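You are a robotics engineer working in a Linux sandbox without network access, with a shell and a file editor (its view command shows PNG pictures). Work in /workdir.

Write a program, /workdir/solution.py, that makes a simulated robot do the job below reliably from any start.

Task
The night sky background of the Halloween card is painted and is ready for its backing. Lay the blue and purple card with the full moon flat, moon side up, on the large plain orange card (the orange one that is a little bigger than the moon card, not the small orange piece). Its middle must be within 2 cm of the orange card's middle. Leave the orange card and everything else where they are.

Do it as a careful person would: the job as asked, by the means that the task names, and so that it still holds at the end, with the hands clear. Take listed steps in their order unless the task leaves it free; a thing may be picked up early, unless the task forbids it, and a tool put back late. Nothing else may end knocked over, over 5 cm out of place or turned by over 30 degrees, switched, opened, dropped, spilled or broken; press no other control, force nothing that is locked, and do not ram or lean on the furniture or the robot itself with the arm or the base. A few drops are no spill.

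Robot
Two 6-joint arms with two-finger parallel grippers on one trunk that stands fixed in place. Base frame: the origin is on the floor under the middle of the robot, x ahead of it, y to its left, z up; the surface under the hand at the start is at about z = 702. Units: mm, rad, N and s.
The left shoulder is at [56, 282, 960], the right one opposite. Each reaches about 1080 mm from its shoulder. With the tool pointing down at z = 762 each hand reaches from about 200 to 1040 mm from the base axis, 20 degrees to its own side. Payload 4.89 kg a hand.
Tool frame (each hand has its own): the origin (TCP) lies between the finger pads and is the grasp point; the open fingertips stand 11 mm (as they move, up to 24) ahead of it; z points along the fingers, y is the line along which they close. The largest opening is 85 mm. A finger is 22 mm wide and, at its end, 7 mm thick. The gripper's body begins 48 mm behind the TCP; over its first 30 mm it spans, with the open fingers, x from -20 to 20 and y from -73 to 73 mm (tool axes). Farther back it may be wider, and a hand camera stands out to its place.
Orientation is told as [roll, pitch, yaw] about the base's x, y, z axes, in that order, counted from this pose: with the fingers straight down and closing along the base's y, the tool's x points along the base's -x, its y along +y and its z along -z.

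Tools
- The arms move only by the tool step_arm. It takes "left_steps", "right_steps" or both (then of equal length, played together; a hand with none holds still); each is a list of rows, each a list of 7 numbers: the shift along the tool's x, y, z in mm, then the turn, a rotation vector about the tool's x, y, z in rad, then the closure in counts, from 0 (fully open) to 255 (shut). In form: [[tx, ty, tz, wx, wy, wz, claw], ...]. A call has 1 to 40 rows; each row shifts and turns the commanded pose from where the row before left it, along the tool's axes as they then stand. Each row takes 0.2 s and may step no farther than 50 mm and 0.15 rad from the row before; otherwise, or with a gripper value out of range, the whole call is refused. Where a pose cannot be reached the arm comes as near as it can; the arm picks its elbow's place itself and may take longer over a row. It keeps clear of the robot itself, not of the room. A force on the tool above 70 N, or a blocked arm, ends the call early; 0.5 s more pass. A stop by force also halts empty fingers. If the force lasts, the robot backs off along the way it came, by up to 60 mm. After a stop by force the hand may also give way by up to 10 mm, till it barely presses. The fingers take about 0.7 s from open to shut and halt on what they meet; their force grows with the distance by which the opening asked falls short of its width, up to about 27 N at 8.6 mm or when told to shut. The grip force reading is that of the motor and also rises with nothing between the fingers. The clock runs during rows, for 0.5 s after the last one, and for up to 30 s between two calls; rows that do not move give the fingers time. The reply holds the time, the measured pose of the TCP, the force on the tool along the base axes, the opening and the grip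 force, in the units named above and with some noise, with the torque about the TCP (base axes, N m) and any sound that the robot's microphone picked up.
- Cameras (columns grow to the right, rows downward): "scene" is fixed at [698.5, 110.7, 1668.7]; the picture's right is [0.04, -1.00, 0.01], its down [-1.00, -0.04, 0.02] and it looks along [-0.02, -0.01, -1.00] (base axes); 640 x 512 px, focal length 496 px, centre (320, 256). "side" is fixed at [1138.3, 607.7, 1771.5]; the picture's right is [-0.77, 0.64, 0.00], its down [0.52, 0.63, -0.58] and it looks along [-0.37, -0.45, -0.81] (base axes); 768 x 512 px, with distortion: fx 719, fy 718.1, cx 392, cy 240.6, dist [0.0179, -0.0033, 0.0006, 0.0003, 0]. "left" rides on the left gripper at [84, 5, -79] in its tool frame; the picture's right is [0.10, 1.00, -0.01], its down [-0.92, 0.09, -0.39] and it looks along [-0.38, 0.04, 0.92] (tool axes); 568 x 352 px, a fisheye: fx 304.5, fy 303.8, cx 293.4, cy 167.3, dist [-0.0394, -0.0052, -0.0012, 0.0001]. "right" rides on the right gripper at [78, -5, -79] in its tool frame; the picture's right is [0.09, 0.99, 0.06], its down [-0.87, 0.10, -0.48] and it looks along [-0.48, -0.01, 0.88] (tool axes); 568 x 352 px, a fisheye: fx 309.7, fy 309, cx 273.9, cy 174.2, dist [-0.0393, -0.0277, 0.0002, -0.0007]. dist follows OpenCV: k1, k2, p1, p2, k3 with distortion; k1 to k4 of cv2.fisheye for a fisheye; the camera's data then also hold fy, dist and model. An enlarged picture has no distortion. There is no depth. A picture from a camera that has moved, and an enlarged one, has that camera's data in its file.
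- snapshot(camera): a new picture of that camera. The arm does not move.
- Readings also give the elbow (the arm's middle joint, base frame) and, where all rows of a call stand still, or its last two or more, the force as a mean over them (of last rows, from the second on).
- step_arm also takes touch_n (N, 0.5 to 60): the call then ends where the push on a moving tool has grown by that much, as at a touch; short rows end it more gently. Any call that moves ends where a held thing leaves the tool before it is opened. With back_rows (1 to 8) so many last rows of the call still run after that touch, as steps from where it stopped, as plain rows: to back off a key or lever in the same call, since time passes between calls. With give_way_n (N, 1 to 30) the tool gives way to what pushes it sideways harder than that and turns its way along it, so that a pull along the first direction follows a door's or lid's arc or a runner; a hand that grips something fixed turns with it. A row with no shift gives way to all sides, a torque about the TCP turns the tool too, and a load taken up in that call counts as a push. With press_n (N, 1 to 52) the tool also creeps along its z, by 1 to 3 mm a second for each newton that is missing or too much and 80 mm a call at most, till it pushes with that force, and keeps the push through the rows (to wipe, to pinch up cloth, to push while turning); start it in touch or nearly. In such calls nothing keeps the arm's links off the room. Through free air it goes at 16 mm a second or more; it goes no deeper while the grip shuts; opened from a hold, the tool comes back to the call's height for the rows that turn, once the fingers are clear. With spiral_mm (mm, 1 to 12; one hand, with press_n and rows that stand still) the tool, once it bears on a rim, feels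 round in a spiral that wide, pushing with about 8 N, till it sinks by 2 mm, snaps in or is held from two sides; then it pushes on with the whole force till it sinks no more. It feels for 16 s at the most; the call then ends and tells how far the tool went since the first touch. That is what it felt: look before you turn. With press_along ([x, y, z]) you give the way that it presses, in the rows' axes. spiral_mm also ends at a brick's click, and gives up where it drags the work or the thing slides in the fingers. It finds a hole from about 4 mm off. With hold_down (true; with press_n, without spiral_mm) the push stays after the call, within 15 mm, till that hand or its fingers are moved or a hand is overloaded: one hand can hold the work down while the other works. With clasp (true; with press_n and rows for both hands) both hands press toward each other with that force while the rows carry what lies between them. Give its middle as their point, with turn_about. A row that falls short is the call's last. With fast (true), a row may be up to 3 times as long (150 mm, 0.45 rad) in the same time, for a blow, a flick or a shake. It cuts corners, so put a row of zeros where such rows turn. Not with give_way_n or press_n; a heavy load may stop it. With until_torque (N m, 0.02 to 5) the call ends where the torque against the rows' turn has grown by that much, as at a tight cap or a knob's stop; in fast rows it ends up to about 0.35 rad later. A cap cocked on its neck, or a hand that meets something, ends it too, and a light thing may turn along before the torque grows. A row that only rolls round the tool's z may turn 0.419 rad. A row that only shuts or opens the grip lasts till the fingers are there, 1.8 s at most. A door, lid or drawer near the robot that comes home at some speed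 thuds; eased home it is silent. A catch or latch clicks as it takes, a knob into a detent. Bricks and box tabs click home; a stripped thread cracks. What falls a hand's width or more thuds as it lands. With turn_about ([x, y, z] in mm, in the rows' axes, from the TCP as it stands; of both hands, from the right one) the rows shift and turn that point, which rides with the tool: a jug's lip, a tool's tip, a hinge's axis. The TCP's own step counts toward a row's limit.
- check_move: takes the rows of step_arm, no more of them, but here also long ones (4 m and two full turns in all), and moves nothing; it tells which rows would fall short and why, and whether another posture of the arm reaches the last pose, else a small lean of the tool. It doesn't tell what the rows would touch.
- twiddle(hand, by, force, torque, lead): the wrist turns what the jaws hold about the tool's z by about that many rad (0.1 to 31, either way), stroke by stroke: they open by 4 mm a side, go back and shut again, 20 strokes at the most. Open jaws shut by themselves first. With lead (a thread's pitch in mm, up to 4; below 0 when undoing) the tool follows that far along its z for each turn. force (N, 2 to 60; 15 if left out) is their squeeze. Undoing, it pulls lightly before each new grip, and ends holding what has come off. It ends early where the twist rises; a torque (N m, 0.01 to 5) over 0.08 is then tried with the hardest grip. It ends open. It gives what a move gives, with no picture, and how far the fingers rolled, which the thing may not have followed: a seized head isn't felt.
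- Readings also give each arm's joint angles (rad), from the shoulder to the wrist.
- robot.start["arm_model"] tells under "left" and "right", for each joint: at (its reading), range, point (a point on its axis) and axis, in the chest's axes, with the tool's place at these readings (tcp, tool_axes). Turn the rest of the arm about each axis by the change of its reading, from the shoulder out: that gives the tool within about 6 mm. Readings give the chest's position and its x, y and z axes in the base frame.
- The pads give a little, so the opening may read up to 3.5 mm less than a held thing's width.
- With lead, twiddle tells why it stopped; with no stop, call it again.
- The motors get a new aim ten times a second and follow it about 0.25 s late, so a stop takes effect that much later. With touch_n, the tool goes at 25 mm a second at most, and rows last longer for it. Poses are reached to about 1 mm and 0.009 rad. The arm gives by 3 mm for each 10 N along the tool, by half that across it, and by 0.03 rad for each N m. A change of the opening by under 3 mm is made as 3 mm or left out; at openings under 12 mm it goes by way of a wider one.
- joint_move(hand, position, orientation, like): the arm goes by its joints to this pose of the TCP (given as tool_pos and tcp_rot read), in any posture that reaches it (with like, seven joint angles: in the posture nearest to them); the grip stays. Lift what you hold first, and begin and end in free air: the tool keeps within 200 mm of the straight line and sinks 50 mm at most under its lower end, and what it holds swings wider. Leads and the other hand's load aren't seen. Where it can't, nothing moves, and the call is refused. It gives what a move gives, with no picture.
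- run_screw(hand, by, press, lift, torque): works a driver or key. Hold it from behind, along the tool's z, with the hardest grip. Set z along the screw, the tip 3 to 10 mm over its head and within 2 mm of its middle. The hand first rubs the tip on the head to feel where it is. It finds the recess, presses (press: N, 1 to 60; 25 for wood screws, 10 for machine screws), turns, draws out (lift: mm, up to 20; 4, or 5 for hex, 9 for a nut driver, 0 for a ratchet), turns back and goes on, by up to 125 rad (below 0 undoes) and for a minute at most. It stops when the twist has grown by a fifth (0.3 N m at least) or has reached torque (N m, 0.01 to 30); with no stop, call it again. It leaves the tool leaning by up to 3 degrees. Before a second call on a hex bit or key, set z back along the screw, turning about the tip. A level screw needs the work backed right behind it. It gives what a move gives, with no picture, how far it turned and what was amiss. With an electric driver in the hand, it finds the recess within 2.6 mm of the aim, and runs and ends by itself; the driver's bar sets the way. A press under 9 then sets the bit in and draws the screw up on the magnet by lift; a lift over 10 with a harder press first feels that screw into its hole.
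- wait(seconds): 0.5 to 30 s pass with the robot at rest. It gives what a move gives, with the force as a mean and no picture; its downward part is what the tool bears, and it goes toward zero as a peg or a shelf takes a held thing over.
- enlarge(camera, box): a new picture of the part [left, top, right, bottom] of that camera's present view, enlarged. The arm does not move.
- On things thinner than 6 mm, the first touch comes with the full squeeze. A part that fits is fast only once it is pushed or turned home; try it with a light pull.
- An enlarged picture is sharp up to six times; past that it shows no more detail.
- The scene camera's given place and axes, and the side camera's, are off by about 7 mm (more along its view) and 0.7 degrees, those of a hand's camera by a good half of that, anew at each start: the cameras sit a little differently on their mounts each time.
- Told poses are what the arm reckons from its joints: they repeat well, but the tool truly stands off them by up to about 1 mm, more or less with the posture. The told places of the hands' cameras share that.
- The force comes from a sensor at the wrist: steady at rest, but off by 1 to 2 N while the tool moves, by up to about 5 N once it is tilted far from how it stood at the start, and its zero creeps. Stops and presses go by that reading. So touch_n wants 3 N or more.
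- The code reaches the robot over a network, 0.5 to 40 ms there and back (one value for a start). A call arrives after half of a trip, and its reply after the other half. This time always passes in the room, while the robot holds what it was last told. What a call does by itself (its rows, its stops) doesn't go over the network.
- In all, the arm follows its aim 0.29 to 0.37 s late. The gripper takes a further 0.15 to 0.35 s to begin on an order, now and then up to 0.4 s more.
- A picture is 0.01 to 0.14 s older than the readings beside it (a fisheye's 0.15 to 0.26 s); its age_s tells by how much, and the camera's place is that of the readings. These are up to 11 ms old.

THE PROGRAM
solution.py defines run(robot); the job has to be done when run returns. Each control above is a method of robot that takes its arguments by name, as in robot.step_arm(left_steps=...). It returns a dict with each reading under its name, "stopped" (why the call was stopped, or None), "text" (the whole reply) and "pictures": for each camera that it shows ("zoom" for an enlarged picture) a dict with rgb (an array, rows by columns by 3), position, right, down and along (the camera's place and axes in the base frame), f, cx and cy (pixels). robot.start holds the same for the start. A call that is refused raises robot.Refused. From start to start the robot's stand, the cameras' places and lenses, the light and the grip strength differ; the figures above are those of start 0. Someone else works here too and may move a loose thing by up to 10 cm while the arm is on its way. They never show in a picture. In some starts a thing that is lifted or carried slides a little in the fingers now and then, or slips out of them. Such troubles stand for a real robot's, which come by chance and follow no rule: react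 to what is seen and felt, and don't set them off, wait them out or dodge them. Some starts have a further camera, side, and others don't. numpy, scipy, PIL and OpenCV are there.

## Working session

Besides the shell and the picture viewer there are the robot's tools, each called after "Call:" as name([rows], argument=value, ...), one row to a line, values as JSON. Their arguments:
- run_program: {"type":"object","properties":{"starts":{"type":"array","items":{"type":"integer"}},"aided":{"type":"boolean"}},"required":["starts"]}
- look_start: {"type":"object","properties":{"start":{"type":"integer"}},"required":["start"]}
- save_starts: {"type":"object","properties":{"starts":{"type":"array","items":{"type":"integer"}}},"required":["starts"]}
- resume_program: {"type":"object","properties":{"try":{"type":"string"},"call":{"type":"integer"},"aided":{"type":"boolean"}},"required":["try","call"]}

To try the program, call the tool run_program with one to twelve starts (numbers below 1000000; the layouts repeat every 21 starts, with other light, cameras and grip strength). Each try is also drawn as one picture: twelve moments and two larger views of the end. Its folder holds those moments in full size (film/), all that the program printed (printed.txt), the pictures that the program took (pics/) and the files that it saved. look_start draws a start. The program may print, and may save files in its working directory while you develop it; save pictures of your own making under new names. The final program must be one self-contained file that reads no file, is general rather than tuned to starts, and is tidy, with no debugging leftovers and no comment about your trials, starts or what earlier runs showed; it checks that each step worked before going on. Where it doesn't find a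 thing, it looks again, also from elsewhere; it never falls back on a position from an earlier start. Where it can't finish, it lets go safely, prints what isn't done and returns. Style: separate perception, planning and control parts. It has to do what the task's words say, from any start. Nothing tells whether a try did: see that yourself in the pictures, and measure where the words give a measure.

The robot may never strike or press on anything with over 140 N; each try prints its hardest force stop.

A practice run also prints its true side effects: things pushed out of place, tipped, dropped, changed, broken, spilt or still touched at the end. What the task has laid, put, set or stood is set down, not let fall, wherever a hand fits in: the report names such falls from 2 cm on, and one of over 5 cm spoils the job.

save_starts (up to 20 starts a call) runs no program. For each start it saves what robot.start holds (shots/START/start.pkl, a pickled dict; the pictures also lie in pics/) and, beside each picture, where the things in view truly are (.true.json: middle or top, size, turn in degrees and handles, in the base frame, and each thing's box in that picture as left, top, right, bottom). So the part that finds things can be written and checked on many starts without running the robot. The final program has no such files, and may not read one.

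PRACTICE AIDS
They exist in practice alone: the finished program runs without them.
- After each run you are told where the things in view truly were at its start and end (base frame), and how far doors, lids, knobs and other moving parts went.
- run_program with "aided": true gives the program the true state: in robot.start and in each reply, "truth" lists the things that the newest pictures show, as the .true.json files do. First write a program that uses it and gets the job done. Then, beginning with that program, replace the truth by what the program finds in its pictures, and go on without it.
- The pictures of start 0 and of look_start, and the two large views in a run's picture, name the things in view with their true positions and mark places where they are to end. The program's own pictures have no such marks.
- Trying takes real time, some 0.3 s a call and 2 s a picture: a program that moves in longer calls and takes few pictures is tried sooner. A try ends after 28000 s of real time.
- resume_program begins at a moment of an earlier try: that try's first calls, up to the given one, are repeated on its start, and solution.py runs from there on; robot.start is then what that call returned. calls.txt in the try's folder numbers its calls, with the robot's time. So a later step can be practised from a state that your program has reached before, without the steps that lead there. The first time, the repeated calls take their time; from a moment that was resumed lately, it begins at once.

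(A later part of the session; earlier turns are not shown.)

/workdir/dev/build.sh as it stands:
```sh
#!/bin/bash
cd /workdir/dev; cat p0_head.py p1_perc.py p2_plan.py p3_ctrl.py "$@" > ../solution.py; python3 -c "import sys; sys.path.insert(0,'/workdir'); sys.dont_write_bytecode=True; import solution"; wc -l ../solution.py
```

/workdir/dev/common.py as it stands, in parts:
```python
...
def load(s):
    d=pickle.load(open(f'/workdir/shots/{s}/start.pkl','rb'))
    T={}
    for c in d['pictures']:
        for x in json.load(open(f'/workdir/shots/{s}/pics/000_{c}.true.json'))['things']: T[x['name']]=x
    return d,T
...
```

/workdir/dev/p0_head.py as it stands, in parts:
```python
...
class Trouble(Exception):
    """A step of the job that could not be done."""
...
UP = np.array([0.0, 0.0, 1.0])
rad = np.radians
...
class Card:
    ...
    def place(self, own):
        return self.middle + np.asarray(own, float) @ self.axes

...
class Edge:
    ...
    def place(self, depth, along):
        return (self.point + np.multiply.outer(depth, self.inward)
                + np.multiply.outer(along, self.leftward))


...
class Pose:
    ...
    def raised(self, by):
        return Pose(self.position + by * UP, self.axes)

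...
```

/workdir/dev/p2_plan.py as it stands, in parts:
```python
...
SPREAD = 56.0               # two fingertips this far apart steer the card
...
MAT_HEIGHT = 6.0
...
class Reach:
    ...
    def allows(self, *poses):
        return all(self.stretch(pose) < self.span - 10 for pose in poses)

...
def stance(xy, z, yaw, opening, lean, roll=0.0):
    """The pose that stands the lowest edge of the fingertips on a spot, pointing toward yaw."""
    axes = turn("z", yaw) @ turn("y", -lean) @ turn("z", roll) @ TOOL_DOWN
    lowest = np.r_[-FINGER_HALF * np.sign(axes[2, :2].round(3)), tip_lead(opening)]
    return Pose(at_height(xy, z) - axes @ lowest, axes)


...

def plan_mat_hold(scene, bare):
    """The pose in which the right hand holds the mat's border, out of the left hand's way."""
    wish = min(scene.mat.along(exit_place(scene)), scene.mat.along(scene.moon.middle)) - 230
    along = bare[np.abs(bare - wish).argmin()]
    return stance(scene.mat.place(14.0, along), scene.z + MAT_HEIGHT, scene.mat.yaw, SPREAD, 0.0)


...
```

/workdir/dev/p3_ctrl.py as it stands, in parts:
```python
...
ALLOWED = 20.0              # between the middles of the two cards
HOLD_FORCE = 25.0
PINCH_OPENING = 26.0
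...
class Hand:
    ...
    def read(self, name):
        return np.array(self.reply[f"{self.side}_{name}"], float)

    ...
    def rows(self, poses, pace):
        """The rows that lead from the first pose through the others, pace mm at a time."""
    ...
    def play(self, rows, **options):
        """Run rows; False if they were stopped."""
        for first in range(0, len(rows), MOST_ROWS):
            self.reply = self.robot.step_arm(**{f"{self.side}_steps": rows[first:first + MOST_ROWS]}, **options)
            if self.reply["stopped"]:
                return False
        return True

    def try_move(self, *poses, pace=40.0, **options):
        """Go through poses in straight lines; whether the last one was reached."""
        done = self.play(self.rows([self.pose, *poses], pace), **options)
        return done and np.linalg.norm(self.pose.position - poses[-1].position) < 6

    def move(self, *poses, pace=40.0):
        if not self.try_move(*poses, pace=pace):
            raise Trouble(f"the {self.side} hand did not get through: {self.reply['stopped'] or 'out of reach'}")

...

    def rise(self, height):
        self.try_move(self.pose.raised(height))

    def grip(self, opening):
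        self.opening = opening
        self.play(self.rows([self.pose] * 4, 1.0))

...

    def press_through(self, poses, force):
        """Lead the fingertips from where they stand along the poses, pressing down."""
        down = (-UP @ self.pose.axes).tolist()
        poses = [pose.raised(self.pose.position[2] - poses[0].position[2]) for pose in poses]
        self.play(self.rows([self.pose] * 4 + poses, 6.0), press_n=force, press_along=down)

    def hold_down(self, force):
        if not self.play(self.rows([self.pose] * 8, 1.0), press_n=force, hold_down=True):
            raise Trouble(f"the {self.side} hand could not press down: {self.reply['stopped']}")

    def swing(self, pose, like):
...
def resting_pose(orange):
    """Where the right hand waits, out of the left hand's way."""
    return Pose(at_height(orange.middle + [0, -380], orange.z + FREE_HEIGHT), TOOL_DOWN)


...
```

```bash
        """Point the tool level with the forearm above it, where the table is not in its way."""
        like = self.read("joint angles")
        like[4:] = like[1] + like[3] - np.pi / 2, -np.pi / 2, -np.pi / 2
        self.swing(pose, like)

    def swing_upright(self, pose):
        self.swing(pose, self.upright_joints)


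def resting_pose(orange):
    """Where the right hand waits, out of the left hand's way."""
    return Pose(at_height(orange.middle + [0, -380], orange.z + FREE_HEIGHT), TOOL_DOWN)


class Lookout:
    """Takes the cameras where they see the work, and keeps the scene up to date."""

    def __init__(self, robot, left, right):
        self.robot, self.left, self.right = robot, left, right
        self.fixed_cameras = [c for c in ("scene", "side") if c in robot.start["pictures"]]
        self.mounts = {}

    def view(self, camera):
        picture = self.robot.snapshot(camera=camera)["pictures"][camera]
        return View(picture, camera, self.mounts.get(camera, np.zeros(6)))

    def view_from(self, hand, xy, z, **how):
        hand.opening = WIDE_OPEN
        hand.settle_at(viewpoint(hand.reach, xy, z, **how))
        return self.view(hand.side)

    def search(self, name, find, z, around):
        """Try a way of finding a card on the fixed cameras, then on the left hand's, here and there."""
        for camera in self.fixed_cameras:
            found = find(self.view(camera))
            if found:
                return found
        for shift in ([0, 0], [-60, 140], [-60, -120]):
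            found = find(self.view_from(self.left, around + shift, z, distance=FREE_HEIGHT))
            if found:
                return found
        raise Trouble(f"the {name} card was not found")

    def sight_orange(self):
        """The orange card as seen by all cameras, by those of the hands from several sides."""
        z = self.left.pose.position[2] - FREE_HEIGHT
        between = (self.left.pose.position + self.right.pose.position)[:2] / 2
        card = self.search("orange", lambda view: find_card(view, ORANGE, z, between, 550), z, between).card
        sightings = []

        def note(view):
            sighting = find_card(view, ORANGE, card.z, card.middle, 220)
            if sighting:
                sightings.append(sighting)
            return adjust(sightings)[0] if len(sightings) > 1 else card

        for camera in self.fixed_cameras:
            card = note(self.view(camera))
        card = note(self.view_from(self.right, card.middle, card.z, distance=FREE_HEIGHT))
        self.right.move(resting_pose(card))
        for yaw, distance in ((-70, 190), (0, 220), (70, 170)):
            card = note(self.view_from(self.left, card.middle, card.z, yaw=rad(yaw), distance=distance))
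        return sightings

    def agreeing_sightings(self):
        start = self.left.pose
        for _ in range(3):
            sightings = self.sight_orange()
            if sum(s.view.camera == "left" for s in sightings) > 1 and adjust(sightings)[2] < 1.2:
                return sightings
            self.left.move(start)
        raise Trouble("the views of the orange card don't agree")

    def feel_height(self, xy, z):
        self.left.opening = SPREAD
        probe = stance(xy, z, 0.0, SPREAD, DRAG_LEAN)
        self.left.touch_down(probe, 22)
        z += self.left.pose.position[2] - probe.position[2]
        self.left.rise(60)
        return z

    def find_mat(self, table, z):
        for depth in (200.0, 280.0, 140.0):
            view = self.view_from(self.left, table.place(depth, 170.0), z, distance=FREE_HEIGHT)
            mat = find_mat_edge(view, table, z, (100, 400), (0, 340))
            if mat:
                return mat
        raise Trouble("the mat's edge was not found")

    def find_moon(self, mat, z):
        around = mat.place(140.0, 250.0)
        moon = self.search("moon", lambda view: find_card(view, NIGHT_SKY, z, around, 550), z, around).card
        closer = find_card(self.view_from(self.left, moon.middle, z), NIGHT_SKY, z, moon.middle, 250)
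        return closer.card if closer else moon

    def survey(self):
        """Find the cards, the table and the mat, and with them the errors of the cameras' mounts."""
        sightings = self.agreeing_sightings()
        orange = adjust(sightings)[0]
        views = [self.view_from(self.left, orange.middle + [x, 110], orange.z, distance=FREE_HEIGHT)
                 for x in (-120, -30)]
        table = find_table_edge(views, Edge(orange.middle, 0.0), orange.z, (-220, -30), (-120, 320))
        if table is None:
            raise Trouble("the table's edge was not found")
        z = self.feel_height(table.place(90.0, 170.0), orange.z)
        orange, self.mounts, _ = adjust(sightings, z)
        views = [view.remounted(self.mounts["left"]) for view in views]
        table = find_table_edge(views, table, z, (-20, 20), (-120, 320)) or table
        mat = self.find_mat(table, z)
        return Scene(orange, self.find_moon(mat, z + MAT_HEIGHT), table, mat)

    def bare_border(self, scene):
        """Where the right hand may press on the mat's border."""
        along = scene.mat.along(scene.orange.middle)
        for depth in (-30.0, 30.0, -90.0):
            view = self.view_from(self.right, scene.mat.place(depth, along - 80), scene.z)
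            bare = bare_mat_border(view, scene.mat, scene.z, (along - 220, along + 80))
            if len(bare):
                return bare
        raise Trouble("no bare place was found to hold the mat by")

    def look(self, scene, expected):
        """Bring the scene up to date by a close look at the moon card, beginning where it is expected."""
        def find(view):
            moon = find_card_again(view, NIGHT_SKY, replace(expected, z=scene.height_of(expected)), 450)
            return moon and (find_card_again(view, NIGHT_SKY, replace(moon, z=scene.height_of(moon)), 130) or moon)

        for _ in range(3):
            view = self.view_from(self.left, expected.middle, scene.z)
            close = find(view)
            scene.moon = close or self.search("moon", find, scene.z, expected.middle)
            if close and close.distance(expected) < 40:
                break
            expected = scene.moon
        if abs(scene.mat.depth(expected.middle)) < 150:
            along = scene.mat.along(expected.middle)
            scene.mat = find_mat_edge(view, scene.mat, scene.z, (-70, 70), (along - 170, along + 130)) or scene.mat
        if scene.moon.distance(scene.orange) < 60:
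            scene.orange = find_card_beneath(view, scene.orange, scene.moon)
        else:
            self.follow_orange(scene, view)

    @staticmethod
    def follow_orange(scene, view):
        """Take note if a view shows that the orange card has been moved."""
        orange = find_card_again(view, ORANGE, scene.orange, 220)
        if orange and orange.distance(scene.orange) > 10:
            scene.orange = orange

    def watch(self, scene, like):
        """Find the moon card while the left hand is at it; None if no other camera sees it."""
        for camera in ["right"] + self.fixed_cameras:
            view = self.view(camera)
            moon = find_card_again(view, NIGHT_SKY, like, 300)
            if moon:
                self.follow_orange(scene, view)
                return moon
        return None


class Job:
    """Takes the step that the scene calls for, and looks whether it worked."""

    def __init__(self, robot):
        self.left, self.right = Hand(robot, "left"), Hand(robot, "right")
        self.lookout = Lookout(robot, self.left, self.right)
        self.scene = None
        self.mat_held = False
        self.face_grips = True
        self.corrections = 0

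    def hold_mat(self):
        if not self.mat_held:
            pose = plan_mat_hold(self.scene, self.lookout.bare_border(self.scene))
            self.right.opening = SPREAD
            self.mat_held = True
            self.right.touch_down(pose, 9)
            self.right.hold_down(HOLD_FORCE)

    def release_mat(self):
        if self.mat_held:
            self.right.move(self.right.pose.raised(20), self.right.pose.raised(150), resting_pose(self.scene.orange))
            self.mat_held = False

    def slide(self, stroke):
        """Make a stroke, unless the card has been moved meanwhile; whether the card now lies elsewhere."""
        print("Step:", stroke.purpose)
        hand, before = self.left, self.scene.moon
        hand.opening = stroke.opening
        hand.touch_down(stroke.poses[0], 9)
        in_place = still_there(self.lookout.view("left"), before)
        if in_place:
            hand.press_through(stroke.poses, stroke.force)
        hand.rise(30)
        self.lookout.look(self.scene, stroke.outcome if in_place else before)
        return self.scene.moon.distance(before) > 0.25 * stroke.outcome.distance(before)

    def transfer(self):
        """Take the overhanging card by its faces and lay it on the orange card."""
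        print("Step: lay the card on the orange card")
        scene, hand = self.scene, self.left
        pinch = plan_pinch(scene, hand.reach)
        beside = beside_card(scene.table, pinch)
        aloft = pinch.raised(FREE_HEIGHT).shifted(40 * scene.table.inward)
        hand.opening = PINCH_OPENING
        hand.move(Pose(aloft.position, TOOL_DOWN))
        hand.swing_level(aloft)
        watched = scene.orange.middle + 50 * scene.table.leftward
        self.right.settle_at(viewpoint(self.right.reach, watched, scene.z, scene.table.yaw + np.pi / 2, 260.0, rad(15)))
        hand.move(beside.raised(90))
        expected = scene.moon
        if hand.feel(beside):
            seen = self.lookout.watch(scene, scene.moon)
            if (seen is None or seen.distance(scene.moon) < 15) and hand.feel(pinch):
                hand.grip(0.0)
                self.carry(pinch)
                hand.grip(PINCH_OPENING)
                beside = beside_card(scene.table, hand.pose)
                expected = scene.moon.shifted((hand.pose.position - pinch.position)[:2])
        hand.move(beside, pace=15.0)
        hand.move(beside.raised(100), aloft)
        self.right.move(resting_pose(scene.orange))
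        hand.swing_upright(Pose(aloft.position, TOOL_DOWN))
        self.lookout.look(scene, expected)

    def carry(self, pinch):
        """Carry the pinched card low along the table's edge and set it down."""
        scene, hand = self.scene, self.left
        lay = plan_lay(scene, scene.moon, pinch)
        if not hand.try_move(pinch.raised(CARRY_HEIGHT), lay.raised(CARRY_HEIGHT), pace=12.0):
            return
        carried = scene.moon.shifted((lay.position - pinch.position)[:2])
        held = self.lookout.watch(scene, replace(carried, z=hand.pose.position[2]))
        if held and held.depth(hand.pose.position) > -20:
            lay = plan_lay(scene, held, hand.pose)
        if hand.feel(lay.raised(CARRY_HEIGHT)):
            hand.feel(lay)

    def push_in(self):
        """Push the laid card in from beyond the table's edge, which the fingertips feel on the way."""
        print("Step: push the card in from the table's edge")
        scene, hand = self.scene, self.left
        (start, end), ramp, standing = plan_push_in(scene)
        hand.opening = 0.0
        hand.move(start.raised(60), start.raised(15))
        if hand.feel(start) and not hand.feel(end, pace=2.5, force=4):
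            inward = (end.position - start.position)[:2] / np.linalg.norm(end.position - start.position)
            error = inward * np.clip((hand.pose.position - end.position)[:2] @ inward + 10, -5, 5)
            clear = hand.pose.shifted(-6 * inward)
            hand.move(clear, clear.raised(30))
            if ramp:
                start, end = (pose.shifted(error) for pose in ramp)
                hand.move(start.raised(15))
                hand.feel(start, end, pace=2.5, force=25)
                hand.move(hand.pose.shifted(-3 * inward).raised(30))
            if standing:
                poses = [pose.shifted(error) for pose in standing]
                hand.touch_down(poses[0], 6)
                hand.press_through(poses, PUSH_FORCE)
        hand.rise(40)
        self.lookout.look(scene, replace(scene.moon, middle=scene.orange.middle))

    def step(self):
        """Take the next step; False if none is left."""
        scene = self.scene
        if scene.on_mat:
            self.hold_mat()
            if not self.slide(plan_on_mat(scene, self.left.reach, self.face_grips)):
                self.face_grips = not self.face_grips
            return True
        self.release_mat()
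        if not scene.on_orange:
            if can_pinch(scene):
                self.transfer()
            else:
                self.slide(plan_on_table(scene))
            return True
        self.corrections += 1
        stroke = plan_square_up(scene)
        if self.corrections > MOST_CORRECTIONS:
            return False
        if needs_push_in(scene):
            self.push_in()
        elif stroke:
            self.slide(stroke)
        else:
            return False
        return True

    def work(self):
        scene = self.scene = self.lookout.survey()
        for _ in range(MOST_STEPS):
            if not self.step():
                break
        off = scene.moon.distance(scene.orange)
        if off > ALLOWED:
            raise Trouble(f"the moon card still lies {off:.0f} mm from the orange card's middle")
        print(f"Done: the moon card lies on the orange card, {off:.0f} mm from its middle.")


def run(robot):
    job = Job(robot)
    try:
        job.work()
    except (Trouble, robot.Refused) as trouble:
        print("Not done:", trouble)
E
cat > dbg.py <<'E'


# DEBUG
import builtins, traceback
np.set_printoptions(precision=1,suppress=True,linewidth=200)
_F=open('log.txt','w')
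def print(*a):
    builtins.print(*a,file=_F); _F.flush()
    if str(a[0]).startswith(('Done','Not')): builtins.print(*a)
_T={}
def _truth(r):
    t=r.get('truth') or []
    if isinstance(t,dict): t=t['things']
    out=''
    for x in t:
        _T[x['name']]=x
        if x['name']=='night sky card': out+=f" M{x['centre']} y{(x['yaw']+180)%180-90:.0f} t{x['tilt']} {x['foot_top_z']}"
        if x['name']=='orange backing card': out+=f" O{x['centre'][:2]} y{(x['yaw']+180)%180-90:.0f}"
        if x['name']=='paper ghost': out+=f" gh{x['centre'][:2]}"
    return out.replace('.0','')
class _Log:
    def __init__(s,r): s._r=r; s.start=r.start; s.Refused=r.Refused; s.n=0; print('start',_truth(r.start))
    def __getattr__(s,name):
        f=getattr(s._r,name)
        def g(**k):
            r=f(**k); s.n+=1
            if name in('step_arm','joint_move'):
                h=k.get('hand') or ('left' if 'left_steps' in k else 'right')
                o={a[:5]:b for a,b in k.items() if a in('touch_n','press_n')}
                print(f"   {s.n} {r['time_s']}s {h[0]} {o or ''} p{r[h+'_tool_pos']} F{r[h+'_ft_force']} o{r[h+'_opening']} q4 {r[h+'_joint angles'][3]} q6 {r[h+'_joint angles'][5]}",_truth(r),(r['stopped'] or '')[18:70])
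            else: print(f"   {s.n} {name} {k.get('camera')}",_truth(r))
            return r
        return g
def _c(c,name):
    if c is None: return None
    out=f"{c.middle} y{np.degrees(c.yaw):.1f}"
    x=_T.get(name)
    if x: out+=f" err{c.middle-x['centre'][:2]} {np.degrees(fold(c.yaw-rad(x['yaw']+90))):.0f}"
    return out
def _sc(s,m): return ' '.join(map(str,('M',_c(m,'night sky card'),'O',_c(s.orange,'orange backing card'),'mat %.1f %.1f'%(s.mat.depth(np.array([700,100.])),np.degrees(s.mat.yaw)),'gap %.0f'%-s.mat.depth(s.moon.corners).max())))
_survey,_look,_watch=Lookout.survey,Lookout.look,Lookout.watch
def _s(self):
    s=_survey(self); print('  SURVEY',_sc(s,s.moon),'tab %.1f %.1f'%(s.table.depth(s.orange.middle),np.degrees(s.table.yaw)),'size',s.moon.half*2,s.orange.half*2,[_T[n]['size'][:2] for n in('night sky card','orange backing card') if n in _T],'z %.1f'%s.z); return s
def _l(self,s,e):
    _look(self,s,e); print('  LOOK',_sc(s,s.moon),'dev',s.moon.middle-e.middle,'%.0f'%np.degrees(fold(s.moon.yaw-e.yaw)))
def _w(self,s,e):
    r=_watch(self,s,e); print('  WATCH',_sc(s,r)); return r
Lookout.survey,Lookout.look,Lookout.watch=_s,_l,_w
_run=run
def run(robot): _run(_Log(robot))
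E
cat > sum.sh <<'E'
#!/bin/bash
for d in /workdir/runs/$1*; do echo "== $(basename $d)"; grep -v -E '^   [0-9]+ |^start' $d/log.txt | cut -c1-${2:-215}; grep -E '^   [0-9]+ ' $d/log.txt | grep -E 'held|block|force on the tool (exc|rose|was)|reach|clear' | cut -c1-220; done
E
chmod +x sum.sh; ./build.sh dbg.py; python3 -c "
import sys; sys.path.insert(0,'/workdir'); sys.dont_write_bytecode=True
import solution as S, pickle, numpy as np
d=pickle.load(open('/workdir/shots/0/start.pkl','rb')); r=S.Reach(d['arm_model']['left'],np.array(d['chest position'])); import builtins; builtins.print(vars(r), d['arm_model']['left']['range'])"; rm -f log.txt
```

```text
1238 ../solution.py
{'base': array([ 60. , 420.1, 960.2]), 'offset': np.float64(134.05823999999998), 'tool': np.float64(242.05650999999997), 'wrist': np.float64(100.08689999999999), 'span': np.float64(816.8478067551507)} [[-2.96706, 2.96706], [-1.65806, 1.95477], [0.0, 0.0], [0.03491, 2.86234], [-1.15192, 4.76475], [-2.96706, 2.96706], [-3.05433, 3.05433]]
```

Call:
run_program(starts=[0,20,11,12], aided=true)

```text
start 0: the program ran to its end; ended at 72 s after 44 calls; force stops 0; side effects: none; picture: runs/011_start0/film.png
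truly, at the start (base frame, mm): night sky card middle [956.0, 228.0, 708.0], turned 150.0 degrees; orange backing card middle [640.0, -33.0, 702.0], turned -97.0 degrees; black cardstock strip middle [842.0, -263.0, 702.0], its own corners [[827.0, -211.0, 702.0], [837.0, -316.0, 702.0], [859.0, -314.0, 702.0], [844.0, -210.0, 702.0]], 100% lying open; black cardstock sheet middle [876.0, -260.0, 702.0], its own corners [[844.0, -210.0, 702.0], [859.0, -314.0, 702.0], [904.0, -310.0, 702.0], [894.0, -205.0, 702.0]], 100% lying open; purple ink pad lid middle [915.0, -113.0, 719.0], turned -61.0 degrees; glue tape runner middle [959.0, -289.0, 710.0], turned 31.0 degrees; purple ink pad middle [915.0, -113.0, 713.0], turned -61.0 degrees; punch ram middle [933.0, -439.0, 733.0], slid to -0.0 (shut 0.0, open 8.0); circle punch lever middle [946.0, -451.0, 753.0], turned to -0.0 degrees (shut 0.0, open 7.0); yellow card strip middle [872.0, -487.0, 702.0], turned -84.0 degrees; white card blank middle [843.0, 478.0, 702.0], turned -87.0 degrees; circle punch middle [946.0, -452.0, 731.0], turned -134.0 degrees; white pencil middle [965.0, -85.0, 711.0], turned 138.0 degrees; silver card strip middle [875.0, -541.0, 702.0], turned -91.0 degrees; crossbones die middle [996.0, -52.0, 708.0], turned -87.0 degrees; black card blank middle [918.0, 489.0, 702.0], turned -88.0 degrees
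truly, at the end (base frame, mm): night sky card middle [711.0, 153.0, 702.0], turned 128.0 degrees; orange backing card middle [640.0, -33.0, 702.0], turned -97.0 degrees; purple ink pad lid middle [917.0, -112.0, 719.0], turned -61.0 degrees; purple ink pad middle [917.0, -112.0, 713.0], turned -61.0 degrees; white pencil middle [967.0, -85.0, 711.0], turned 138.0 degrees; paper ghost middle [973.0, -6.0, 708.0], turned -87.0 degrees; crossbones die middle [997.0, -51.0, 708.0], turned -87.0 degrees; bat die middle [1011.0, -23.0, 708.0], turned -87.0 degrees; paper pumpkin middle [992.0, 38.0, 708.0], turned -87.0 degrees; black cardstock sheet middle [876.0, -260.0, 702.0], its own corners [[844.0, -210.0, 702.0], [859.0, -314.0, 702.0], [904.0, -310.0, 702.0], [894.0, -205.0, 702.0]], 100% lying open; tombstone die middle [1031.0, -37.0, 709.0], turned -87.0 degrees; black cardstock strip middle [842.0, -263.0, 702.0], its own corners [[827.0, -211.0, 702.0], [837.0, -316.0, 702.0], [859.0, -314.0, 702.0], [844.0, -210.0, 702.0]], 100% lying open; rosette die middle [1041.0, -66.0, 708.0], turned -87.0 degrees; fine paint brush middle [1001.0, 66.0, 711.0], turned 35.0 degrees; hexagon frame die middle [1046.0, -61.0, 709.0], turned -87.0 degrees; fence die middle [1046.0, -92.0, 708.0], turned -87.0 degrees
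truly, parts that move: punch ram slides from 0 (shut) to 8 (open) mm: -0 at the start, -0 to -0 on the way, -0 at the end; circle punch lever turns from 0 (shut) to 7 (open) degrees: -0 at the start, -0 to -0 on the way, -0 at the end
Not done: the right hand did not get through: stopped in row 3 (right hand): the held thing left the tool; the commanded pose is now the measured one

start 20: the program ran to its end; ended at 71 s after 44 calls; force stops 0; side effects: none; picture: runs/011_start20/film.png
truly, at the start (base frame, mm): night sky card middle [906.0, 158.0, 832.0], turned -68.0 degrees; orange backing card middle [520.0, -87.0, 826.0], turned -78.0 degrees; black cardstock strip middle [721.0, -388.0, 826.0], its own corners [[709.0, -328.0, 826.0], [709.0, -448.0, 826.0], [734.0, -448.0, 826.0], [728.0, -328.0, 826.0]], 100% lying open; purple ink pad lid middle [820.0, -226.0, 847.0], turned -67.0 degrees; purple ink pad middle [820.0, -226.0, 839.0], turned -67.0 degrees; black cardstock sheet middle [760.0, -388.0, 826.0], its own corners [[729.0, -328.0, 826.0], [735.0, -448.0, 826.0], [786.0, -448.0, 826.0], [786.0, -328.0, 826.0]], 100% lying open; white card blank middle [809.0, 456.0, 826.0], turned -79.0 degrees; white pencil middle [879.0, -200.0, 836.0], turned 133.0 degrees
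truly, at the end (base frame, mm): night sky card middle [638.0, 116.0, 826.0], turned -59.0 degrees; orange backing card middle [520.0, -87.0, 826.0], turned -78.0 degrees; purple ink pad lid middle [820.0, -226.0, 847.0], turned -67.0 degrees; purple ink pad middle [820.0, -226.0, 839.0], turned -67.0 degrees; paper ghost middle [896.0, -112.0, 832.0], turned -93.0 degrees; white pencil middle [879.0, -200.0, 836.0], turned 133.0 degrees; crossbones die middle [918.0, -166.0, 832.0], turned -93.0 degrees; paper pumpkin middle [922.0, -65.0, 832.0], turned -93.0 degrees; bat die middle [937.0, -136.0, 832.0], turned -93.0 degrees; fine paint brush middle [935.0, -34.0, 836.0], turned 29.0 degrees; tombstone die middle [958.0, -154.0, 833.0], turned -93.0 degrees; paper skeleton middle [958.0, -84.0, 832.0], turned -93.0 degrees; rosette die middle [965.0, -188.0, 832.0], turned -93.0 degrees; glass craft board middle [919.0, 32.0, 829.0], turned -93.0 degrees; coffin die middle [978.0, -143.0, 832.0], turned -93.0 degrees; hexagon frame die middle [971.0, -183.0, 833.0], turned -93.0 degrees
truly, parts that move: punch ram slides from 0 (shut) to 9 (open) mm: -0 at the start, -0 to -0 on the way, -0 at the end; circle punch lever turns from 0 (shut) to 7 (open) degrees: -0 at the start, -0 to -0 on the way, -0 at the end
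Not done: the right hand did not get through: stopped in row 3 (right hand): the held thing left the tool; the commanded pose is now the measured one

start 11: the program ran to its end; ended at 34 s after 27 calls; force stops 0; side effects: none; picture: runs/011_start11/film.png
truly, at the start (base frame, mm): night sky card middle [1041.0, 175.0, 904.0], turned -78.0 degrees; orange backing card middle [705.0, -105.0, 897.0], turned -82.0 degrees; white card blank middle [906.0, 444.0, 897.0], turned -85.0 degrees
truly, at the end (base frame, mm): night sky card middle [1041.0, 175.0, 904.0], turned -78.0 degrees; orange backing card middle [705.0, -105.0, 897.0], turned -82.0 degrees; purple ink pad lid middle [1009.0, -206.0, 921.0], turned -59.0 degrees; purple ink pad middle [1009.0, -206.0, 912.0], turned -59.0 degrees; white pencil middle [1063.0, -173.0, 908.0], turned 140.0 degrees; paper ghost middle [1068.0, -86.0, 904.0], turned -85.0 degrees; crossbones die middle [1096.0, -135.0, 904.0], turned -85.0 degrees; glass craft board middle [1071.0, 56.0, 900.0], turned -85.0 degrees; paper pumpkin middle [1087.0, -37.0, 904.0], turned -85.0 degrees; bat die middle [1111.0, -104.0, 904.0], turned -85.0 degrees; fine paint brush middle [1096.0, -5.0, 908.0], turned 37.0 degrees; tombstone die middle [1133.0, -118.0, 905.0], turned -85.0 degrees; black cardstock strip middle [936.0, -374.0, 897.0], its own corners [[916.0, -318.0, 897.0], [932.0, -434.0, 897.0], [956.0, -430.0, 897.0], [935.0, -316.0, 897.0]], 100% lying open; black cardstock sheet middle [973.0, -369.0, 897.0], its own corners [[935.0, -316.0, 897.0], [956.0, -430.0, 897.0], [1006.0, -424.0, 897.0], [990.0, -308.0, 897.0]], 100% lying open; paper skeleton middle [1125.0, -51.0, 904.0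], turned -85.0 degrees; rosette die middle [1145.0, -150.0, 904.0], turned -85.0 degrees
truly, parts that move: punch ram slides from 0 (shut) to 10 (open) mm: -0 at the start, -0 to -0 on the way, -0 at the end; circle punch lever turns from 0 (shut) to 7 (open) degrees: -0 at the start, -0 to -0 on the way, -0 at the end
Not done: the right hand did not get through: out of reach

start 12: the program ran to its end; ended at 71 s after 44 calls; force stops 0; side effects: none; picture: runs/011_start12/film.png
truly, at the start (base frame, mm): night sky card middle [924.0, 145.0, 768.0], turned -46.0 degrees; orange backing card middle [637.0, -123.0, 762.0], turned -93.0 degrees; white card blank middle [798.0, 385.0, 762.0], turned -75.0 degrees; black cardstock strip middle [842.0, -344.0, 762.0], its own corners [[824.0, -295.0, 762.0], [840.0, -396.0, 762.0], [861.0, -393.0, 762.0], [840.0, -292.0, 762.0]], 100% lying open; black card blank middle [865.0, 397.0, 762.0], turned -109.0 degrees; black cardstock sheet middle [875.0, -339.0, 762.0], its own corners [[840.0, -292.0, 762.0], [861.0, -393.0, 762.0], [905.0, -386.0, 762.0], [889.0, -284.0, 762.0]], 100% lying open; circle punch lever middle [895.0, -436.0, 816.0], turned to -0.0 degrees (shut 0.0, open 7.0); punch ram middle [878.0, -439.0, 795.0], slid to -0.0 (shut 0.0, open 9.0); purple ink pad lid middle [904.0, -193.0, 782.0], turned -58.0 degrees; purple ink pad middle [904.0, -193.0, 775.0], turned -58.0 degrees; orange card blank middle [937.0, 398.0, 762.0], turned -75.0 degrees; circle punch middle [896.0, -436.0, 793.0], turned -79.0 degrees; clear cutting plate middle [914.0, 546.0, 801.0], turned -84.0 degrees; white pencil middle [951.0, -163.0, 771.0], turned 141.0 degrees; die cutting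 machine crank middle [800.0, 647.0, 884.0], turned to -0.0 degrees (shut 0.0, open 360.0); glue tape runner middle [989.0, -340.0, 770.0], turned 66.0 degrees
truly, at the end (base frame, mm): night sky card middle [705.0, 66.0, 762.0], turned -50.0 degrees; orange backing card middle [637.0, -123.0, 762.0], turned -93.0 degrees; purple ink pad lid middle [905.0, -193.0, 782.0], turned -58.0 degrees; purple ink pad middle [905.0, -193.0, 775.0], turned -58.0 degrees; white pencil middle [953.0, -163.0, 771.0], turned 141.0 degrees; paper ghost middle [955.0, -85.0, 768.0], turned -84.0 degrees; crossbones die middle [981.0, -128.0, 768.0], turned -84.0 degrees; bat die middle [993.0, -100.0, 768.0], turned -84.0 degrees; paper pumpkin middle [971.0, -42.0, 768.0], turned -84.0 degrees; black cardstock sheet middle [875.0, -339.0, 762.0], its own corners [[840.0, -292.0, 762.0], [861.0, -393.0, 762.0], [905.0, -386.0, 762.0], [889.0, -284.0, 762.0]], 100% lying open; black cardstock strip middle [842.0, -344.0, 762.0], its own corners [[824.0, -295.0, 762.0], [840.0, -396.0, 762.0], [861.0, -393.0, 762.0], [840.0, -292.0, 762.0]], 100% lying open; tombstone die middle [1014.0, -113.0, 769.0], turned -84.0 degrees; rosette die middle [1024.0, -141.0, 768.0], turned -84.0 degrees; fine paint brush middle [978.0, -14.0, 771.0], turned 38.0 degrees; hexagon frame die middle [1029.0, -135.0, 769.0], turned -84.0 degrees; fence die middle [1031.0, -166.0, 768.0], turned -84.0 degrees
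truly, parts that move: circle punch lever turns from 0 (shut) to 7 (open) degrees: -0 at the start, -0 to -0 on the way, -0 at the end; punch ram slides from 0 (shut) to 9 (open) mm: -0 at the start, -0 to -0 on the way, -0 at the end; die cutting machine crank turns from 0 (shut) to 360 (open) degrees: -0 at the start, -0 to -0 on the way, -0 at the end
Not done: the right hand did not get through: stopped in row 3 (right hand): the held thing left the tool; the commanded pose is now the measured one
```

```bash
cd /workdir/dev; ./sum.sh 011; sed -n '27,60p' ../runs/011_start0/log.txt | cut -c1-200 | grep ' r '; tail -4 ../runs/011_start11/log.txt | cut -c1-200
```

```text
== 011_start0
  SURVEY M [956.2 228.6] y60.1 err[0.2 0.6] 0 O [640.2 -32. ] y-7.2 err[0.2 1. ] -0 mat -114.6 2.4 gap -225 tab 75.2 2.5 size [132.2 102.4] [137.7 107.5] [[101.0, 131.0], [107.0, 137.0]] z 702.0
Step: drag the card to the mat's edge
  LOOK M [853.4 159.7] y38.0 err[0.4 0.7] 0 O [640.2 -32. ] y-7.2 err[0.2 1. ] -0 mat -115.8 2.6 gap -124 dev [ 1.2 -0.6] 1
Step: drag the card off the mat
  LOOK M [711.1 153.9] y38.1 err[0.1 0.9] 0 O [640.2 -32. ] y-7.2 err[0.2 1. ] -0 mat -117.0 2.6 gap 20 dev [-10.7   0.2] 0
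Not done: the right hand did not get through: stopped in row 3 (right hand): the held thing left the tool; the commanded pose is now the measured one
   44 71.6s r  p[836.0, -68.6, 765.8] F[0.5, -0.1, -0.5] o55.9 q4 0.853 q6 1.569  M[711, 153, 702] y38 t0 [702, 702] O[640, -33] y-7 gh[973, -6] right hand): the held thing left the tool; the comma
== 011_start11
  SURVEY M [1041.3  175. ] y11.4 err[ 0.3 -0. ] -1 O [ 705.6 -105.3] y7.9 err[ 0.6 -0.3] -0 mat -184.4 4.6 gap -241 tab 87.0 4.5 size [145.9 113.4] [152.  118.8] [[112.0, 145.0], [118.0, 152.0]] z 897.8
Not done: the right hand did not get through: out of reach
== 011_start12
  SURVEY M [924.6 143.8] y44.7 err[ 0.6 -1.2] 1 O [ 637.  -124.2] y-2.8 err[ 0.  -1.2] 0 mat -84.6 6.0 gap -226 tab 79.6 6.0 size [129.8 100.9] [135.1 105.5] [[99.0, 129.0], [105.0, 134.0]] z 762.3
Step: drag the card to the mat's edge
  LOOK M [828.6  77.7] y40.6 err[ 0.6 -1.3] -0 O [ 637.  -124.2] y-2.8 err[ 0.  -1.2] 0 mat -85.4 6.0 gap -122 dev [0.9 1.5] -0
Step: drag the card off the mat
  LOOK M [705.  65.] y40.7 err[-0. -1.] 1 O [ 637.  -124.2] y-2.8 err[ 0.  -1.2] 0 mat -86.6 6.1 gap 3 dev [5.8 1. ] 0
Not done: the right hand did not get through: stopped in row 3 (right hand): the held thing left the tool; the commanded pose is now the measured one
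   44 71.0s r  p[826.7, -159.7, 834.9] F[0.1, 0.0, -0.7] o56.3 q4 1.047 q6 1.578  M[705, 66, 762] y40 t0 [762, 762] O[637, -123] y-3 gh[955, -85] right hand): the held thing left the tool; the comma
== 011_start20
  SURVEY M [905.8 157.4] y21.5 err[-0.2 -0.6] -0 O [519.9 -86.7] y11.7 err[-0.1  0.3] -0 mat -32.9 -3.1 gap -261 tab 86.7 -3.1 size [149.1 115.5] [155.4 121.4] [[115.0, 149.0], [122.0, 156.0]] z 825.6
Step: drag the card to the mat's edge
  LOOK M [776.4 109.8] y31.1 err[ 0.4 -0.2] 0 O [519.9 -86.7] y11.7 err[-0.1  0.3] -0 mat -33.1 -3.1 gap -137 dev [3.  2.2] -1
Step: drag the card off the mat
  LOOK M [638.6 116. ] y30.9 err[0.6 0. ] -0 O [519.9 -86.7] y11.7 err[-0.1  0.3] -0 mat -33.1 -3.2 gap 1 dev [ 6.8 -1.6] -0
Not done: the right hand did not get through: stopped in row 3 (right hand): the held thing left the tool; the commanded pose is now the measured one
   44 70.8s r  p[734.7, -123.1, 900.4] F[0.1, -0.2, 0.4] o56.4 q4 1.297 q6 1.571  M[638, 116, 826] y31 t0 [826, 826] O[520, -87] y12 gh[896, -112] right hand): the held thing left the tool; the comma
   25 34.6s r  p[772.9, -105.4, 870.9] F[0.2, -0.2, -0.1] o85.2 q4 1.154 q6 1.571  M[956, 228, 708] y60 t0 [707, 708] O[640, -33] y-7 gh[971, -6] 
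   27 36.2s r  p[836.6, -69.2, 741.3] F[0.2, 0.4, 0.6] o55.9 q4 0.869 q6 1.573  M[956, 228, 708] y60 t0 [707, 708] O[640, -33] y-7 gh[971, -6] 
   28 39.1s r {'touch': 3.5} p[836.7, -68.4, 727.0] F[0.3, -0.2, 0.8] o56.4 q4 0.86 q6 1.571  M[956, 228, 708] y60 t0 [707, 708] O[640, -33] y-7 gh[971, -6] (right hand): the force on the tool changed
   29 41.9s r {'press': 25.0} p[838.5, -68.4, 727.1] F[-2.9, -1.9, 27.0] o54.8 q4 0.85 q6 1.569  M[957, 229, 708] y60 t0 [707, 708] O[640, -33] y-7 gh[973, -6] 
   44 71.6s r  p[836.0, -68.6, 765.8] F[0.5, -0.1, -0.5] o55.9 q4 0.853 q6 1.569  M[711, 153, 702] y38 t0 [702, 702] O[640, -33] y-7 gh[973, -6] right hand): the held thing left the tool; the comma
   25 32.5s r  p[857.2, -171.8, 1066.0] F[-0.1, 0.1, 0.3] o85.0 q4 0.36 q6 1.574  M[1041, 175, 904] y12 t0 [904, 904] O[705, -105] y8 gh[1068, -86] 
   26 snapshot right  M[1041, 175, 904] y12 t0 [904, 904] O[705, -105] y8 gh[1068, -86]
   27 33.8s r  p[894.3, -139.8, 995.4] F[-0.2, -0.2, 0.0] o56.3 q4 0.059 q6 1.574  M[1041, 175, 904] y12 t0 [904, 904] O[705, -105] y8 gh[1068, -86] 
Not done: the right hand did not get through: out of reach
```

```bash
cd /workdir/dev; python3 - <<'E'
s=open('p2_plan.py').read()
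s=s.replace('''def plan_mat_hold(scene, bare):''','''def plan_mat_hold(scene, reach, bare):''')
s=s.replace('''    along = bare[np.abs(bare - wish).argmin()]
    return stance(scene.mat.place(14.0, along), scene.z + MAT_HEIGHT, scene.mat.yaw, SPREAD, 0.0)
''','''    for along, lean in product(sorted(bare, key=lambda along: abs(along - wish)), rad([0, 15, 28])):
        pose = stance(scene.mat.place(14.0, along), scene.z + MAT_HEIGHT, scene.mat.yaw, SPREAD, lean)
        if reach.allows(pose, pose.raised(60)):
            return pose
    raise Trouble("the mat is out of the right hand's reach")
''')
open('p2_plan.py','w').write(s)
s=open('p3_ctrl.py').read()
s=s.replace("HOLD_FORCE = 25.0","HOLD_FORCE = 20.0")
s=s.replace('''    def rise(self, height):
        self.try_move(self.pose.raised(height))
''','''    def rise(self, height):
        """Lift the fingers off. The robot may stop once on the way, taking what they pressed for a lost load."""
        above = self.pose.raised(height)
        if not self.try_move(above, above, above):
            self.move(above)
''')
s=s.replace('''        down = (-UP @ self.pose.axes).tolist()
        poses = [pose.raised(self.pose.position[2] - poses[0].position[2]) for pose in poses]
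        self.play(self.rows([self.pose] * 4 + poses, 6.0), press_n=force, press_along=down)

    def hold_down(self, force):
        if not self.play(self.rows([self.pose] * 8, 1.0), press_n=force, hold_down=True):
''','''        poses = [pose.raised(self.pose.position[2] - poses[0].position[2]) for pose in poses]
        down = (-UP @ self.pose.axes).tolist()
        return self.play(self.rows([self.pose] * 4 + poses, 6.0), press_n=force, press_along=down, **options)

    def hold_down(self, force):
        if not self.press_through([self.pose] * 4, force, hold_down=True):
''').replace("def press_through(self, poses, force):","def press_through(self, poses, force, **options):")
s=s.replace("plan_mat_hold(self.scene, self.lookout","plan_mat_hold(self.scene, self.right.reach, self.lookout")
s=s.replace('''            self.right.move(self.right.pose.raised(20), self.right.pose.raised(150), resting_pose(self.scene.orange))
''','''            self.right.rise(50)
            self.right.move(resting_pose(self.scene.orange))
''')
open('p3_ctrl.py','w').write(s)
E
./build.sh dbg.py; rm -f log.txt
```

```text
1245 ../solution.py
```

Call:
run_program(starts=[0,20,11,12], aided=true)

```text
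start 0: the program ran to its end; ended at 43 s after 30 calls; force stops 0; side effects: glass mat is still touched; picture: runs/012_start0/film.png
truly, at the start (base frame, mm): night sky card middle [956.0, 228.0, 708.0], turned 150.0 degrees; orange backing card middle [640.0, -33.0, 702.0], turned -97.0 degrees; black cardstock strip middle [842.0, -263.0, 702.0], its own corners [[827.0, -211.0, 702.0], [837.0, -316.0, 702.0], [859.0, -314.0, 702.0], [844.0, -210.0, 702.0]], 100% lying open; black cardstock sheet middle [876.0, -260.0, 702.0], its own corners [[844.0, -210.0, 702.0], [859.0, -314.0, 702.0], [904.0, -310.0, 702.0], [894.0, -205.0, 702.0]], 100% lying open; purple ink pad lid middle [915.0, -113.0, 719.0], turned -61.0 degrees; glue tape runner middle [959.0, -289.0, 710.0], turned 31.0 degrees; purple ink pad middle [915.0, -113.0, 713.0], turned -61.0 degrees; punch ram middle [933.0, -439.0, 733.0], slid to -0.0 (shut 0.0, open 8.0); circle punch lever middle [946.0, -451.0, 753.0], turned to -0.0 degrees (shut 0.0, open 7.0); yellow card strip middle [872.0, -487.0, 702.0], turned -84.0 degrees; white card blank middle [843.0, 478.0, 702.0], turned -87.0 degrees; circle punch middle [946.0, -452.0, 731.0], turned -134.0 degrees; white pencil middle [965.0, -85.0, 711.0], turned 138.0 degrees; silver card strip middle [875.0, -541.0, 702.0], turned -91.0 degrees; crossbones die middle [996.0, -52.0, 708.0], turned -87.0 degrees; black card blank middle [918.0, 489.0, 702.0], turned -88.0 degrees
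truly, at the end (base frame, mm): night sky card middle [957.0, 229.0, 708.0], turned 150.0 degrees; orange backing card middle [640.0, -33.0, 702.0], turned -97.0 degrees; purple ink pad lid middle [916.0, -112.0, 719.0], turned -61.0 degrees; purple ink pad middle [916.0, -112.0, 713.0], turned -61.0 degrees; white pencil middle [966.0, -85.0, 711.0], turned 138.0 degrees; paper ghost middle [973.0, -6.0, 708.0], turned -87.0 degrees; crossbones die middle [997.0, -51.0, 708.0], turned -87.0 degrees; glass craft board middle [980.0, 122.0, 705.0], turned -87.0 degrees; bat die middle [1011.0, -23.0, 708.0], turned -87.0 degrees; paper pumpkin middle [992.0, 37.0, 708.0], turned -87.0 degrees; black cardstock sheet middle [876.0, -260.0, 702.0], its own corners [[844.0, -210.0, 702.0], [859.0, -314.0, 702.0], [904.0, -310.0, 702.0], [894.0, -205.0, 702.0]], 100% lying open; tombstone die middle [1031.0, -37.0, 709.0], turned -87.0 degrees; black cardstock strip middle [842.0, -263.0, 702.0], its own corners [[827.0, -211.0, 702.0], [837.0, -316.0, 702.0], [859.0, -314.0, 702.0], [844.0, -210.0, 702.0]], 100% lying open; rosette die middle [1040.0, -66.0, 708.0], turned -87.0 degrees; fine paint brush middle [1001.0, 66.0, 711.0], turned 35.0 degrees; hexagon frame die middle [1045.0, -62.0, 709.0], turned -87.0 degrees
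truly, parts that move: punch ram slides from 0 (shut) to 8 (open) mm: -0 at the start, -0 to -0 on the way, -0 at the end; circle punch lever turns from 0 (shut) to 7 (open) degrees: -0 at the start, -0 to -0 on the way, -0 at the end
Not done: the left hand did not get through: stopped in row 2 (right hand): the held thing left the tool; the commanded pose is now the measured one

start 20: the program ran to its end; ended at 210 s after 117 calls; force stops 0; side effects: none; picture: runs/012_start20/film.png
truly, at the start (base frame, mm): night sky card middle [906.0, 158.0, 832.0], turned -68.0 degrees; orange backing card middle [520.0, -87.0, 826.0], turned -78.0 degrees; black cardstock strip middle [721.0, -388.0, 826.0], its own corners [[709.0, -328.0, 826.0], [709.0, -448.0, 826.0], [734.0, -448.0, 826.0], [728.0, -328.0, 826.0]], 100% lying open; purple ink pad lid middle [820.0, -226.0, 847.0], turned -67.0 degrees; purple ink pad middle [820.0, -226.0, 839.0], turned -67.0 degrees; black cardstock sheet middle [760.0, -388.0, 826.0], its own corners [[729.0, -328.0, 826.0], [735.0, -448.0, 826.0], [786.0, -448.0, 826.0], [786.0, -328.0, 826.0]], 100% lying open; white card blank middle [809.0, 456.0, 826.0], turned -79.0 degrees; white pencil middle [879.0, -200.0, 836.0], turned 133.0 degrees
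truly, at the end (base frame, mm): night sky card middle [513.0, -88.0, 826.0], turned -78.0 degrees; orange backing card middle [520.0, -87.0, 826.0], turned -78.0 degrees; punch ram middle [756.0, -529.0, 861.0], slid to -0.0 (shut 0.0, open 9.0); circle punch lever middle [776.0, -532.0, 884.0], turned to -0.0 degrees (shut 0.0, open 7.0); black cardstock strip middle [721.0, -388.0, 826.0], its own corners [[709.0, -328.0, 826.0], [709.0, -448.0, 826.0], [734.0, -448.0, 826.0], [728.0, -328.0, 826.0]], 100% lying open; black cardstock sheet middle [760.0, -388.0, 826.0], its own corners [[729.0, -328.0, 826.0], [735.0, -448.0, 826.0], [786.0, -448.0, 826.0], [786.0, -328.0, 826.0]], 100% lying open; circle punch middle [777.0, -532.0, 859.0], turned -97.0 degrees; yellow card strip middle [730.0, -644.0, 826.0], turned -90.0 degrees; purple ink pad lid middle [820.0, -226.0, 847.0], turned -67.0 degrees; purple ink pad middle [820.0, -226.0, 839.0], turned -67.0 degrees; silver card strip middle [727.0, -706.0, 826.0], turned -97.0 degrees; white pencil middle [879.0, -200.0, 836.0], turned 133.0 degrees; paper ghost middle [896.0, -112.0, 832.0], turned -93.0 degrees; glue tape runner middle [909.0, -401.0, 835.0], turned 31.0 degrees
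truly, parts that move: punch ram slides from 0 (shut) to 9 (open) mm: -0 at the start, -0 to -0 on the way, -0 at the end; circle punch lever turns from 0 (shut) to 7 (open) degrees: -0 at the start, -0 to -0 on the way, -0 at the end
Done: the moon card lies on the orange card, 6 mm from its middle.

start 11: the program ran to its end; ended at 235 s after 127 calls; force stops 0; side effects: none; picture: runs/012_start11/film.png
truly, at the start (base frame, mm): night sky card middle [1041.0, 175.0, 904.0], turned -78.0 degrees; orange backing card middle [705.0, -105.0, 897.0], turned -82.0 degrees; white card blank middle [906.0, 444.0, 897.0], turned -85.0 degrees
truly, at the end (base frame, mm): night sky card middle [707.0, -106.0, 898.0], turned -81.0 degrees; orange backing card middle [710.0, -104.0, 897.0], turned -82.0 degrees; black cardstock strip middle [936.0, -374.0, 897.0], its own corners [[916.0, -318.0, 897.0], [932.0, -434.0, 897.0], [956.0, -430.0, 897.0], [935.0, -316.0, 897.0]], 100% lying open; purple ink pad lid middle [1009.0, -206.0, 921.0], turned -59.0 degrees; purple ink pad middle [1009.0, -206.0, 912.0], turned -59.0 degrees; black cardstock sheet middle [973.0, -369.0, 897.0], its own corners [[935.0, -316.0, 897.0], [956.0, -430.0, 897.0], [1006.0, -424.0, 897.0], [990.0, -308.0, 897.0]], 100% lying open; yellow card strip middle [978.0, -621.0, 897.0], turned -82.0 degrees; punch ram middle [1046.0, -546.0, 936.0], slid to -0.0 (shut 0.0, open 10.0); circle punch lever middle [1062.0, -556.0, 961.0], turned to -0.0 degrees (shut 0.0, open 7.0); silver card strip middle [982.0, -681.0, 897.0], turned -89.0 degrees; white pencil middle [1063.0, -173.0, 908.0], turned 140.0 degrees; paper ghost middle [1068.0, -86.0, 904.0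], turned -85.0 degrees; paper pumpkin middle [1087.0, -37.0, 904.0], turned -85.0 degrees; circle punch middle [1063.0, -557.0, 934.0], turned -122.0 degrees; crossbones die middle [1096.0, -135.0, 904.0], turned -85.0 degrees; fine paint brush middle [1096.0, -5.0, 908.0], turned 37.0 degrees
truly, parts that move: punch ram slides from 0 (shut) to 10 (open) mm: -0 at the start, -0 to -0 on the way, -0 at the end; circle punch lever turns from 0 (shut) to 7 (open) degrees: -0 at the start, -0 to -0 on the way, -0 at the end
Done: the moon card lies on the orange card, 5 mm from its middle.

start 12: the program ran to its end; ended at 133 s after 74 calls; force stops 0; side effects: none; picture: runs/012_start12/film.png
truly, at the start (base frame, mm): night sky card middle [924.0, 145.0, 768.0], turned -46.0 degrees; orange backing card middle [637.0, -123.0, 762.0], turned -93.0 degrees; white card blank middle [798.0, 385.0, 762.0], turned -75.0 degrees; black cardstock strip middle [842.0, -344.0, 762.0], its own corners [[824.0, -295.0, 762.0], [840.0, -396.0, 762.0], [861.0, -393.0, 762.0], [840.0, -292.0, 762.0]], 100% lying open; black card blank middle [865.0, 397.0, 762.0], turned -109.0 degrees; black cardstock sheet middle [875.0, -339.0, 762.0], its own corners [[840.0, -292.0, 762.0], [861.0, -393.0, 762.0], [905.0, -386.0, 762.0], [889.0, -284.0, 762.0]], 100% lying open; circle punch lever middle [895.0, -436.0, 816.0], turned to -0.0 degrees (shut 0.0, open 7.0); punch ram middle [878.0, -439.0, 795.0], slid to -0.0 (shut 0.0, open 9.0); purple ink pad lid middle [904.0, -193.0, 782.0], turned -58.0 degrees; purple ink pad middle [904.0, -193.0, 775.0], turned -58.0 degrees; orange card blank middle [937.0, 398.0, 762.0], turned -75.0 degrees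; circle punch middle [896.0, -436.0, 793.0], turned -79.0 degrees; clear cutting plate middle [914.0, 546.0, 801.0], turned -84.0 degrees; white pencil middle [951.0, -163.0, 771.0], turned 141.0 degrees; die cutting machine crank middle [800.0, 647.0, 884.0], turned to -0.0 degrees (shut 0.0, open 360.0); glue tape runner middle [989.0, -340.0, 770.0], turned 66.0 degrees
truly, at the end (base frame, mm): night sky card middle [559.0, 165.0, 762.0], turned -93.0 degrees; orange backing card middle [637.0, -123.0, 762.0], turned -93.0 degrees; purple ink pad lid middle [906.0, -193.0, 782.0], turned -58.0 degrees; white card blank middle [798.0, 385.0, 762.0], turned -75.0 degrees; purple ink pad middle [906.0, -193.0, 775.0], turned -58.0 degrees; black cardstock strip middle [842.0, -344.0, 762.0], its own corners [[824.0, -295.0, 762.0], [840.0, -396.0, 762.0], [861.0, -393.0, 762.0], [840.0, -292.0, 762.0]], 100% lying open; black cardstock sheet middle [875.0, -339.0, 762.0], its own corners [[840.0, -292.0, 762.0], [861.0, -393.0, 762.0], [905.0, -386.0, 762.0], [889.0, -284.0, 762.0]], 100% lying open; white pencil middle [953.0, -163.0, 771.0], turned 142.0 degrees; paper ghost middle [955.0, -85.0, 768.0], turned -84.0 degrees; crossbones die middle [981.0, -129.0, 768.0], turned -84.0 degrees; black card blank middle [865.0, 397.0, 762.0], turned -109.0 degrees; circle punch lever middle [895.0, -436.0, 816.0], turned to -0.0 degrees (shut 0.0, open 7.0); punch ram middle [878.0, -439.0, 795.0], slid to -0.0 (shut 0.0, open 9.0); paper pumpkin middle [971.0, -42.0, 768.0], turned -84.0 degrees; bat die middle [994.0, -100.0, 768.0], turned -84.0 degrees; fine paint brush middle [978.0, -14.0, 771.0], turned 38.0 degrees
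truly, parts that move: circle punch lever turns from 0 (shut) to 7 (open) degrees: -0 at the start, -0 to -0 on the way, -0 at the end; punch ram slides from 0 (shut) to 9 (open) mm: -0 at the start, -0 to -0 on the way, -0 at the end; die cutting machine crank turns from 0 (shut) to 360 (open) degrees: -0 at the start, -0 to -0 on the way, -0 at the end
Not done: the left hand did not get through: out of reach
```

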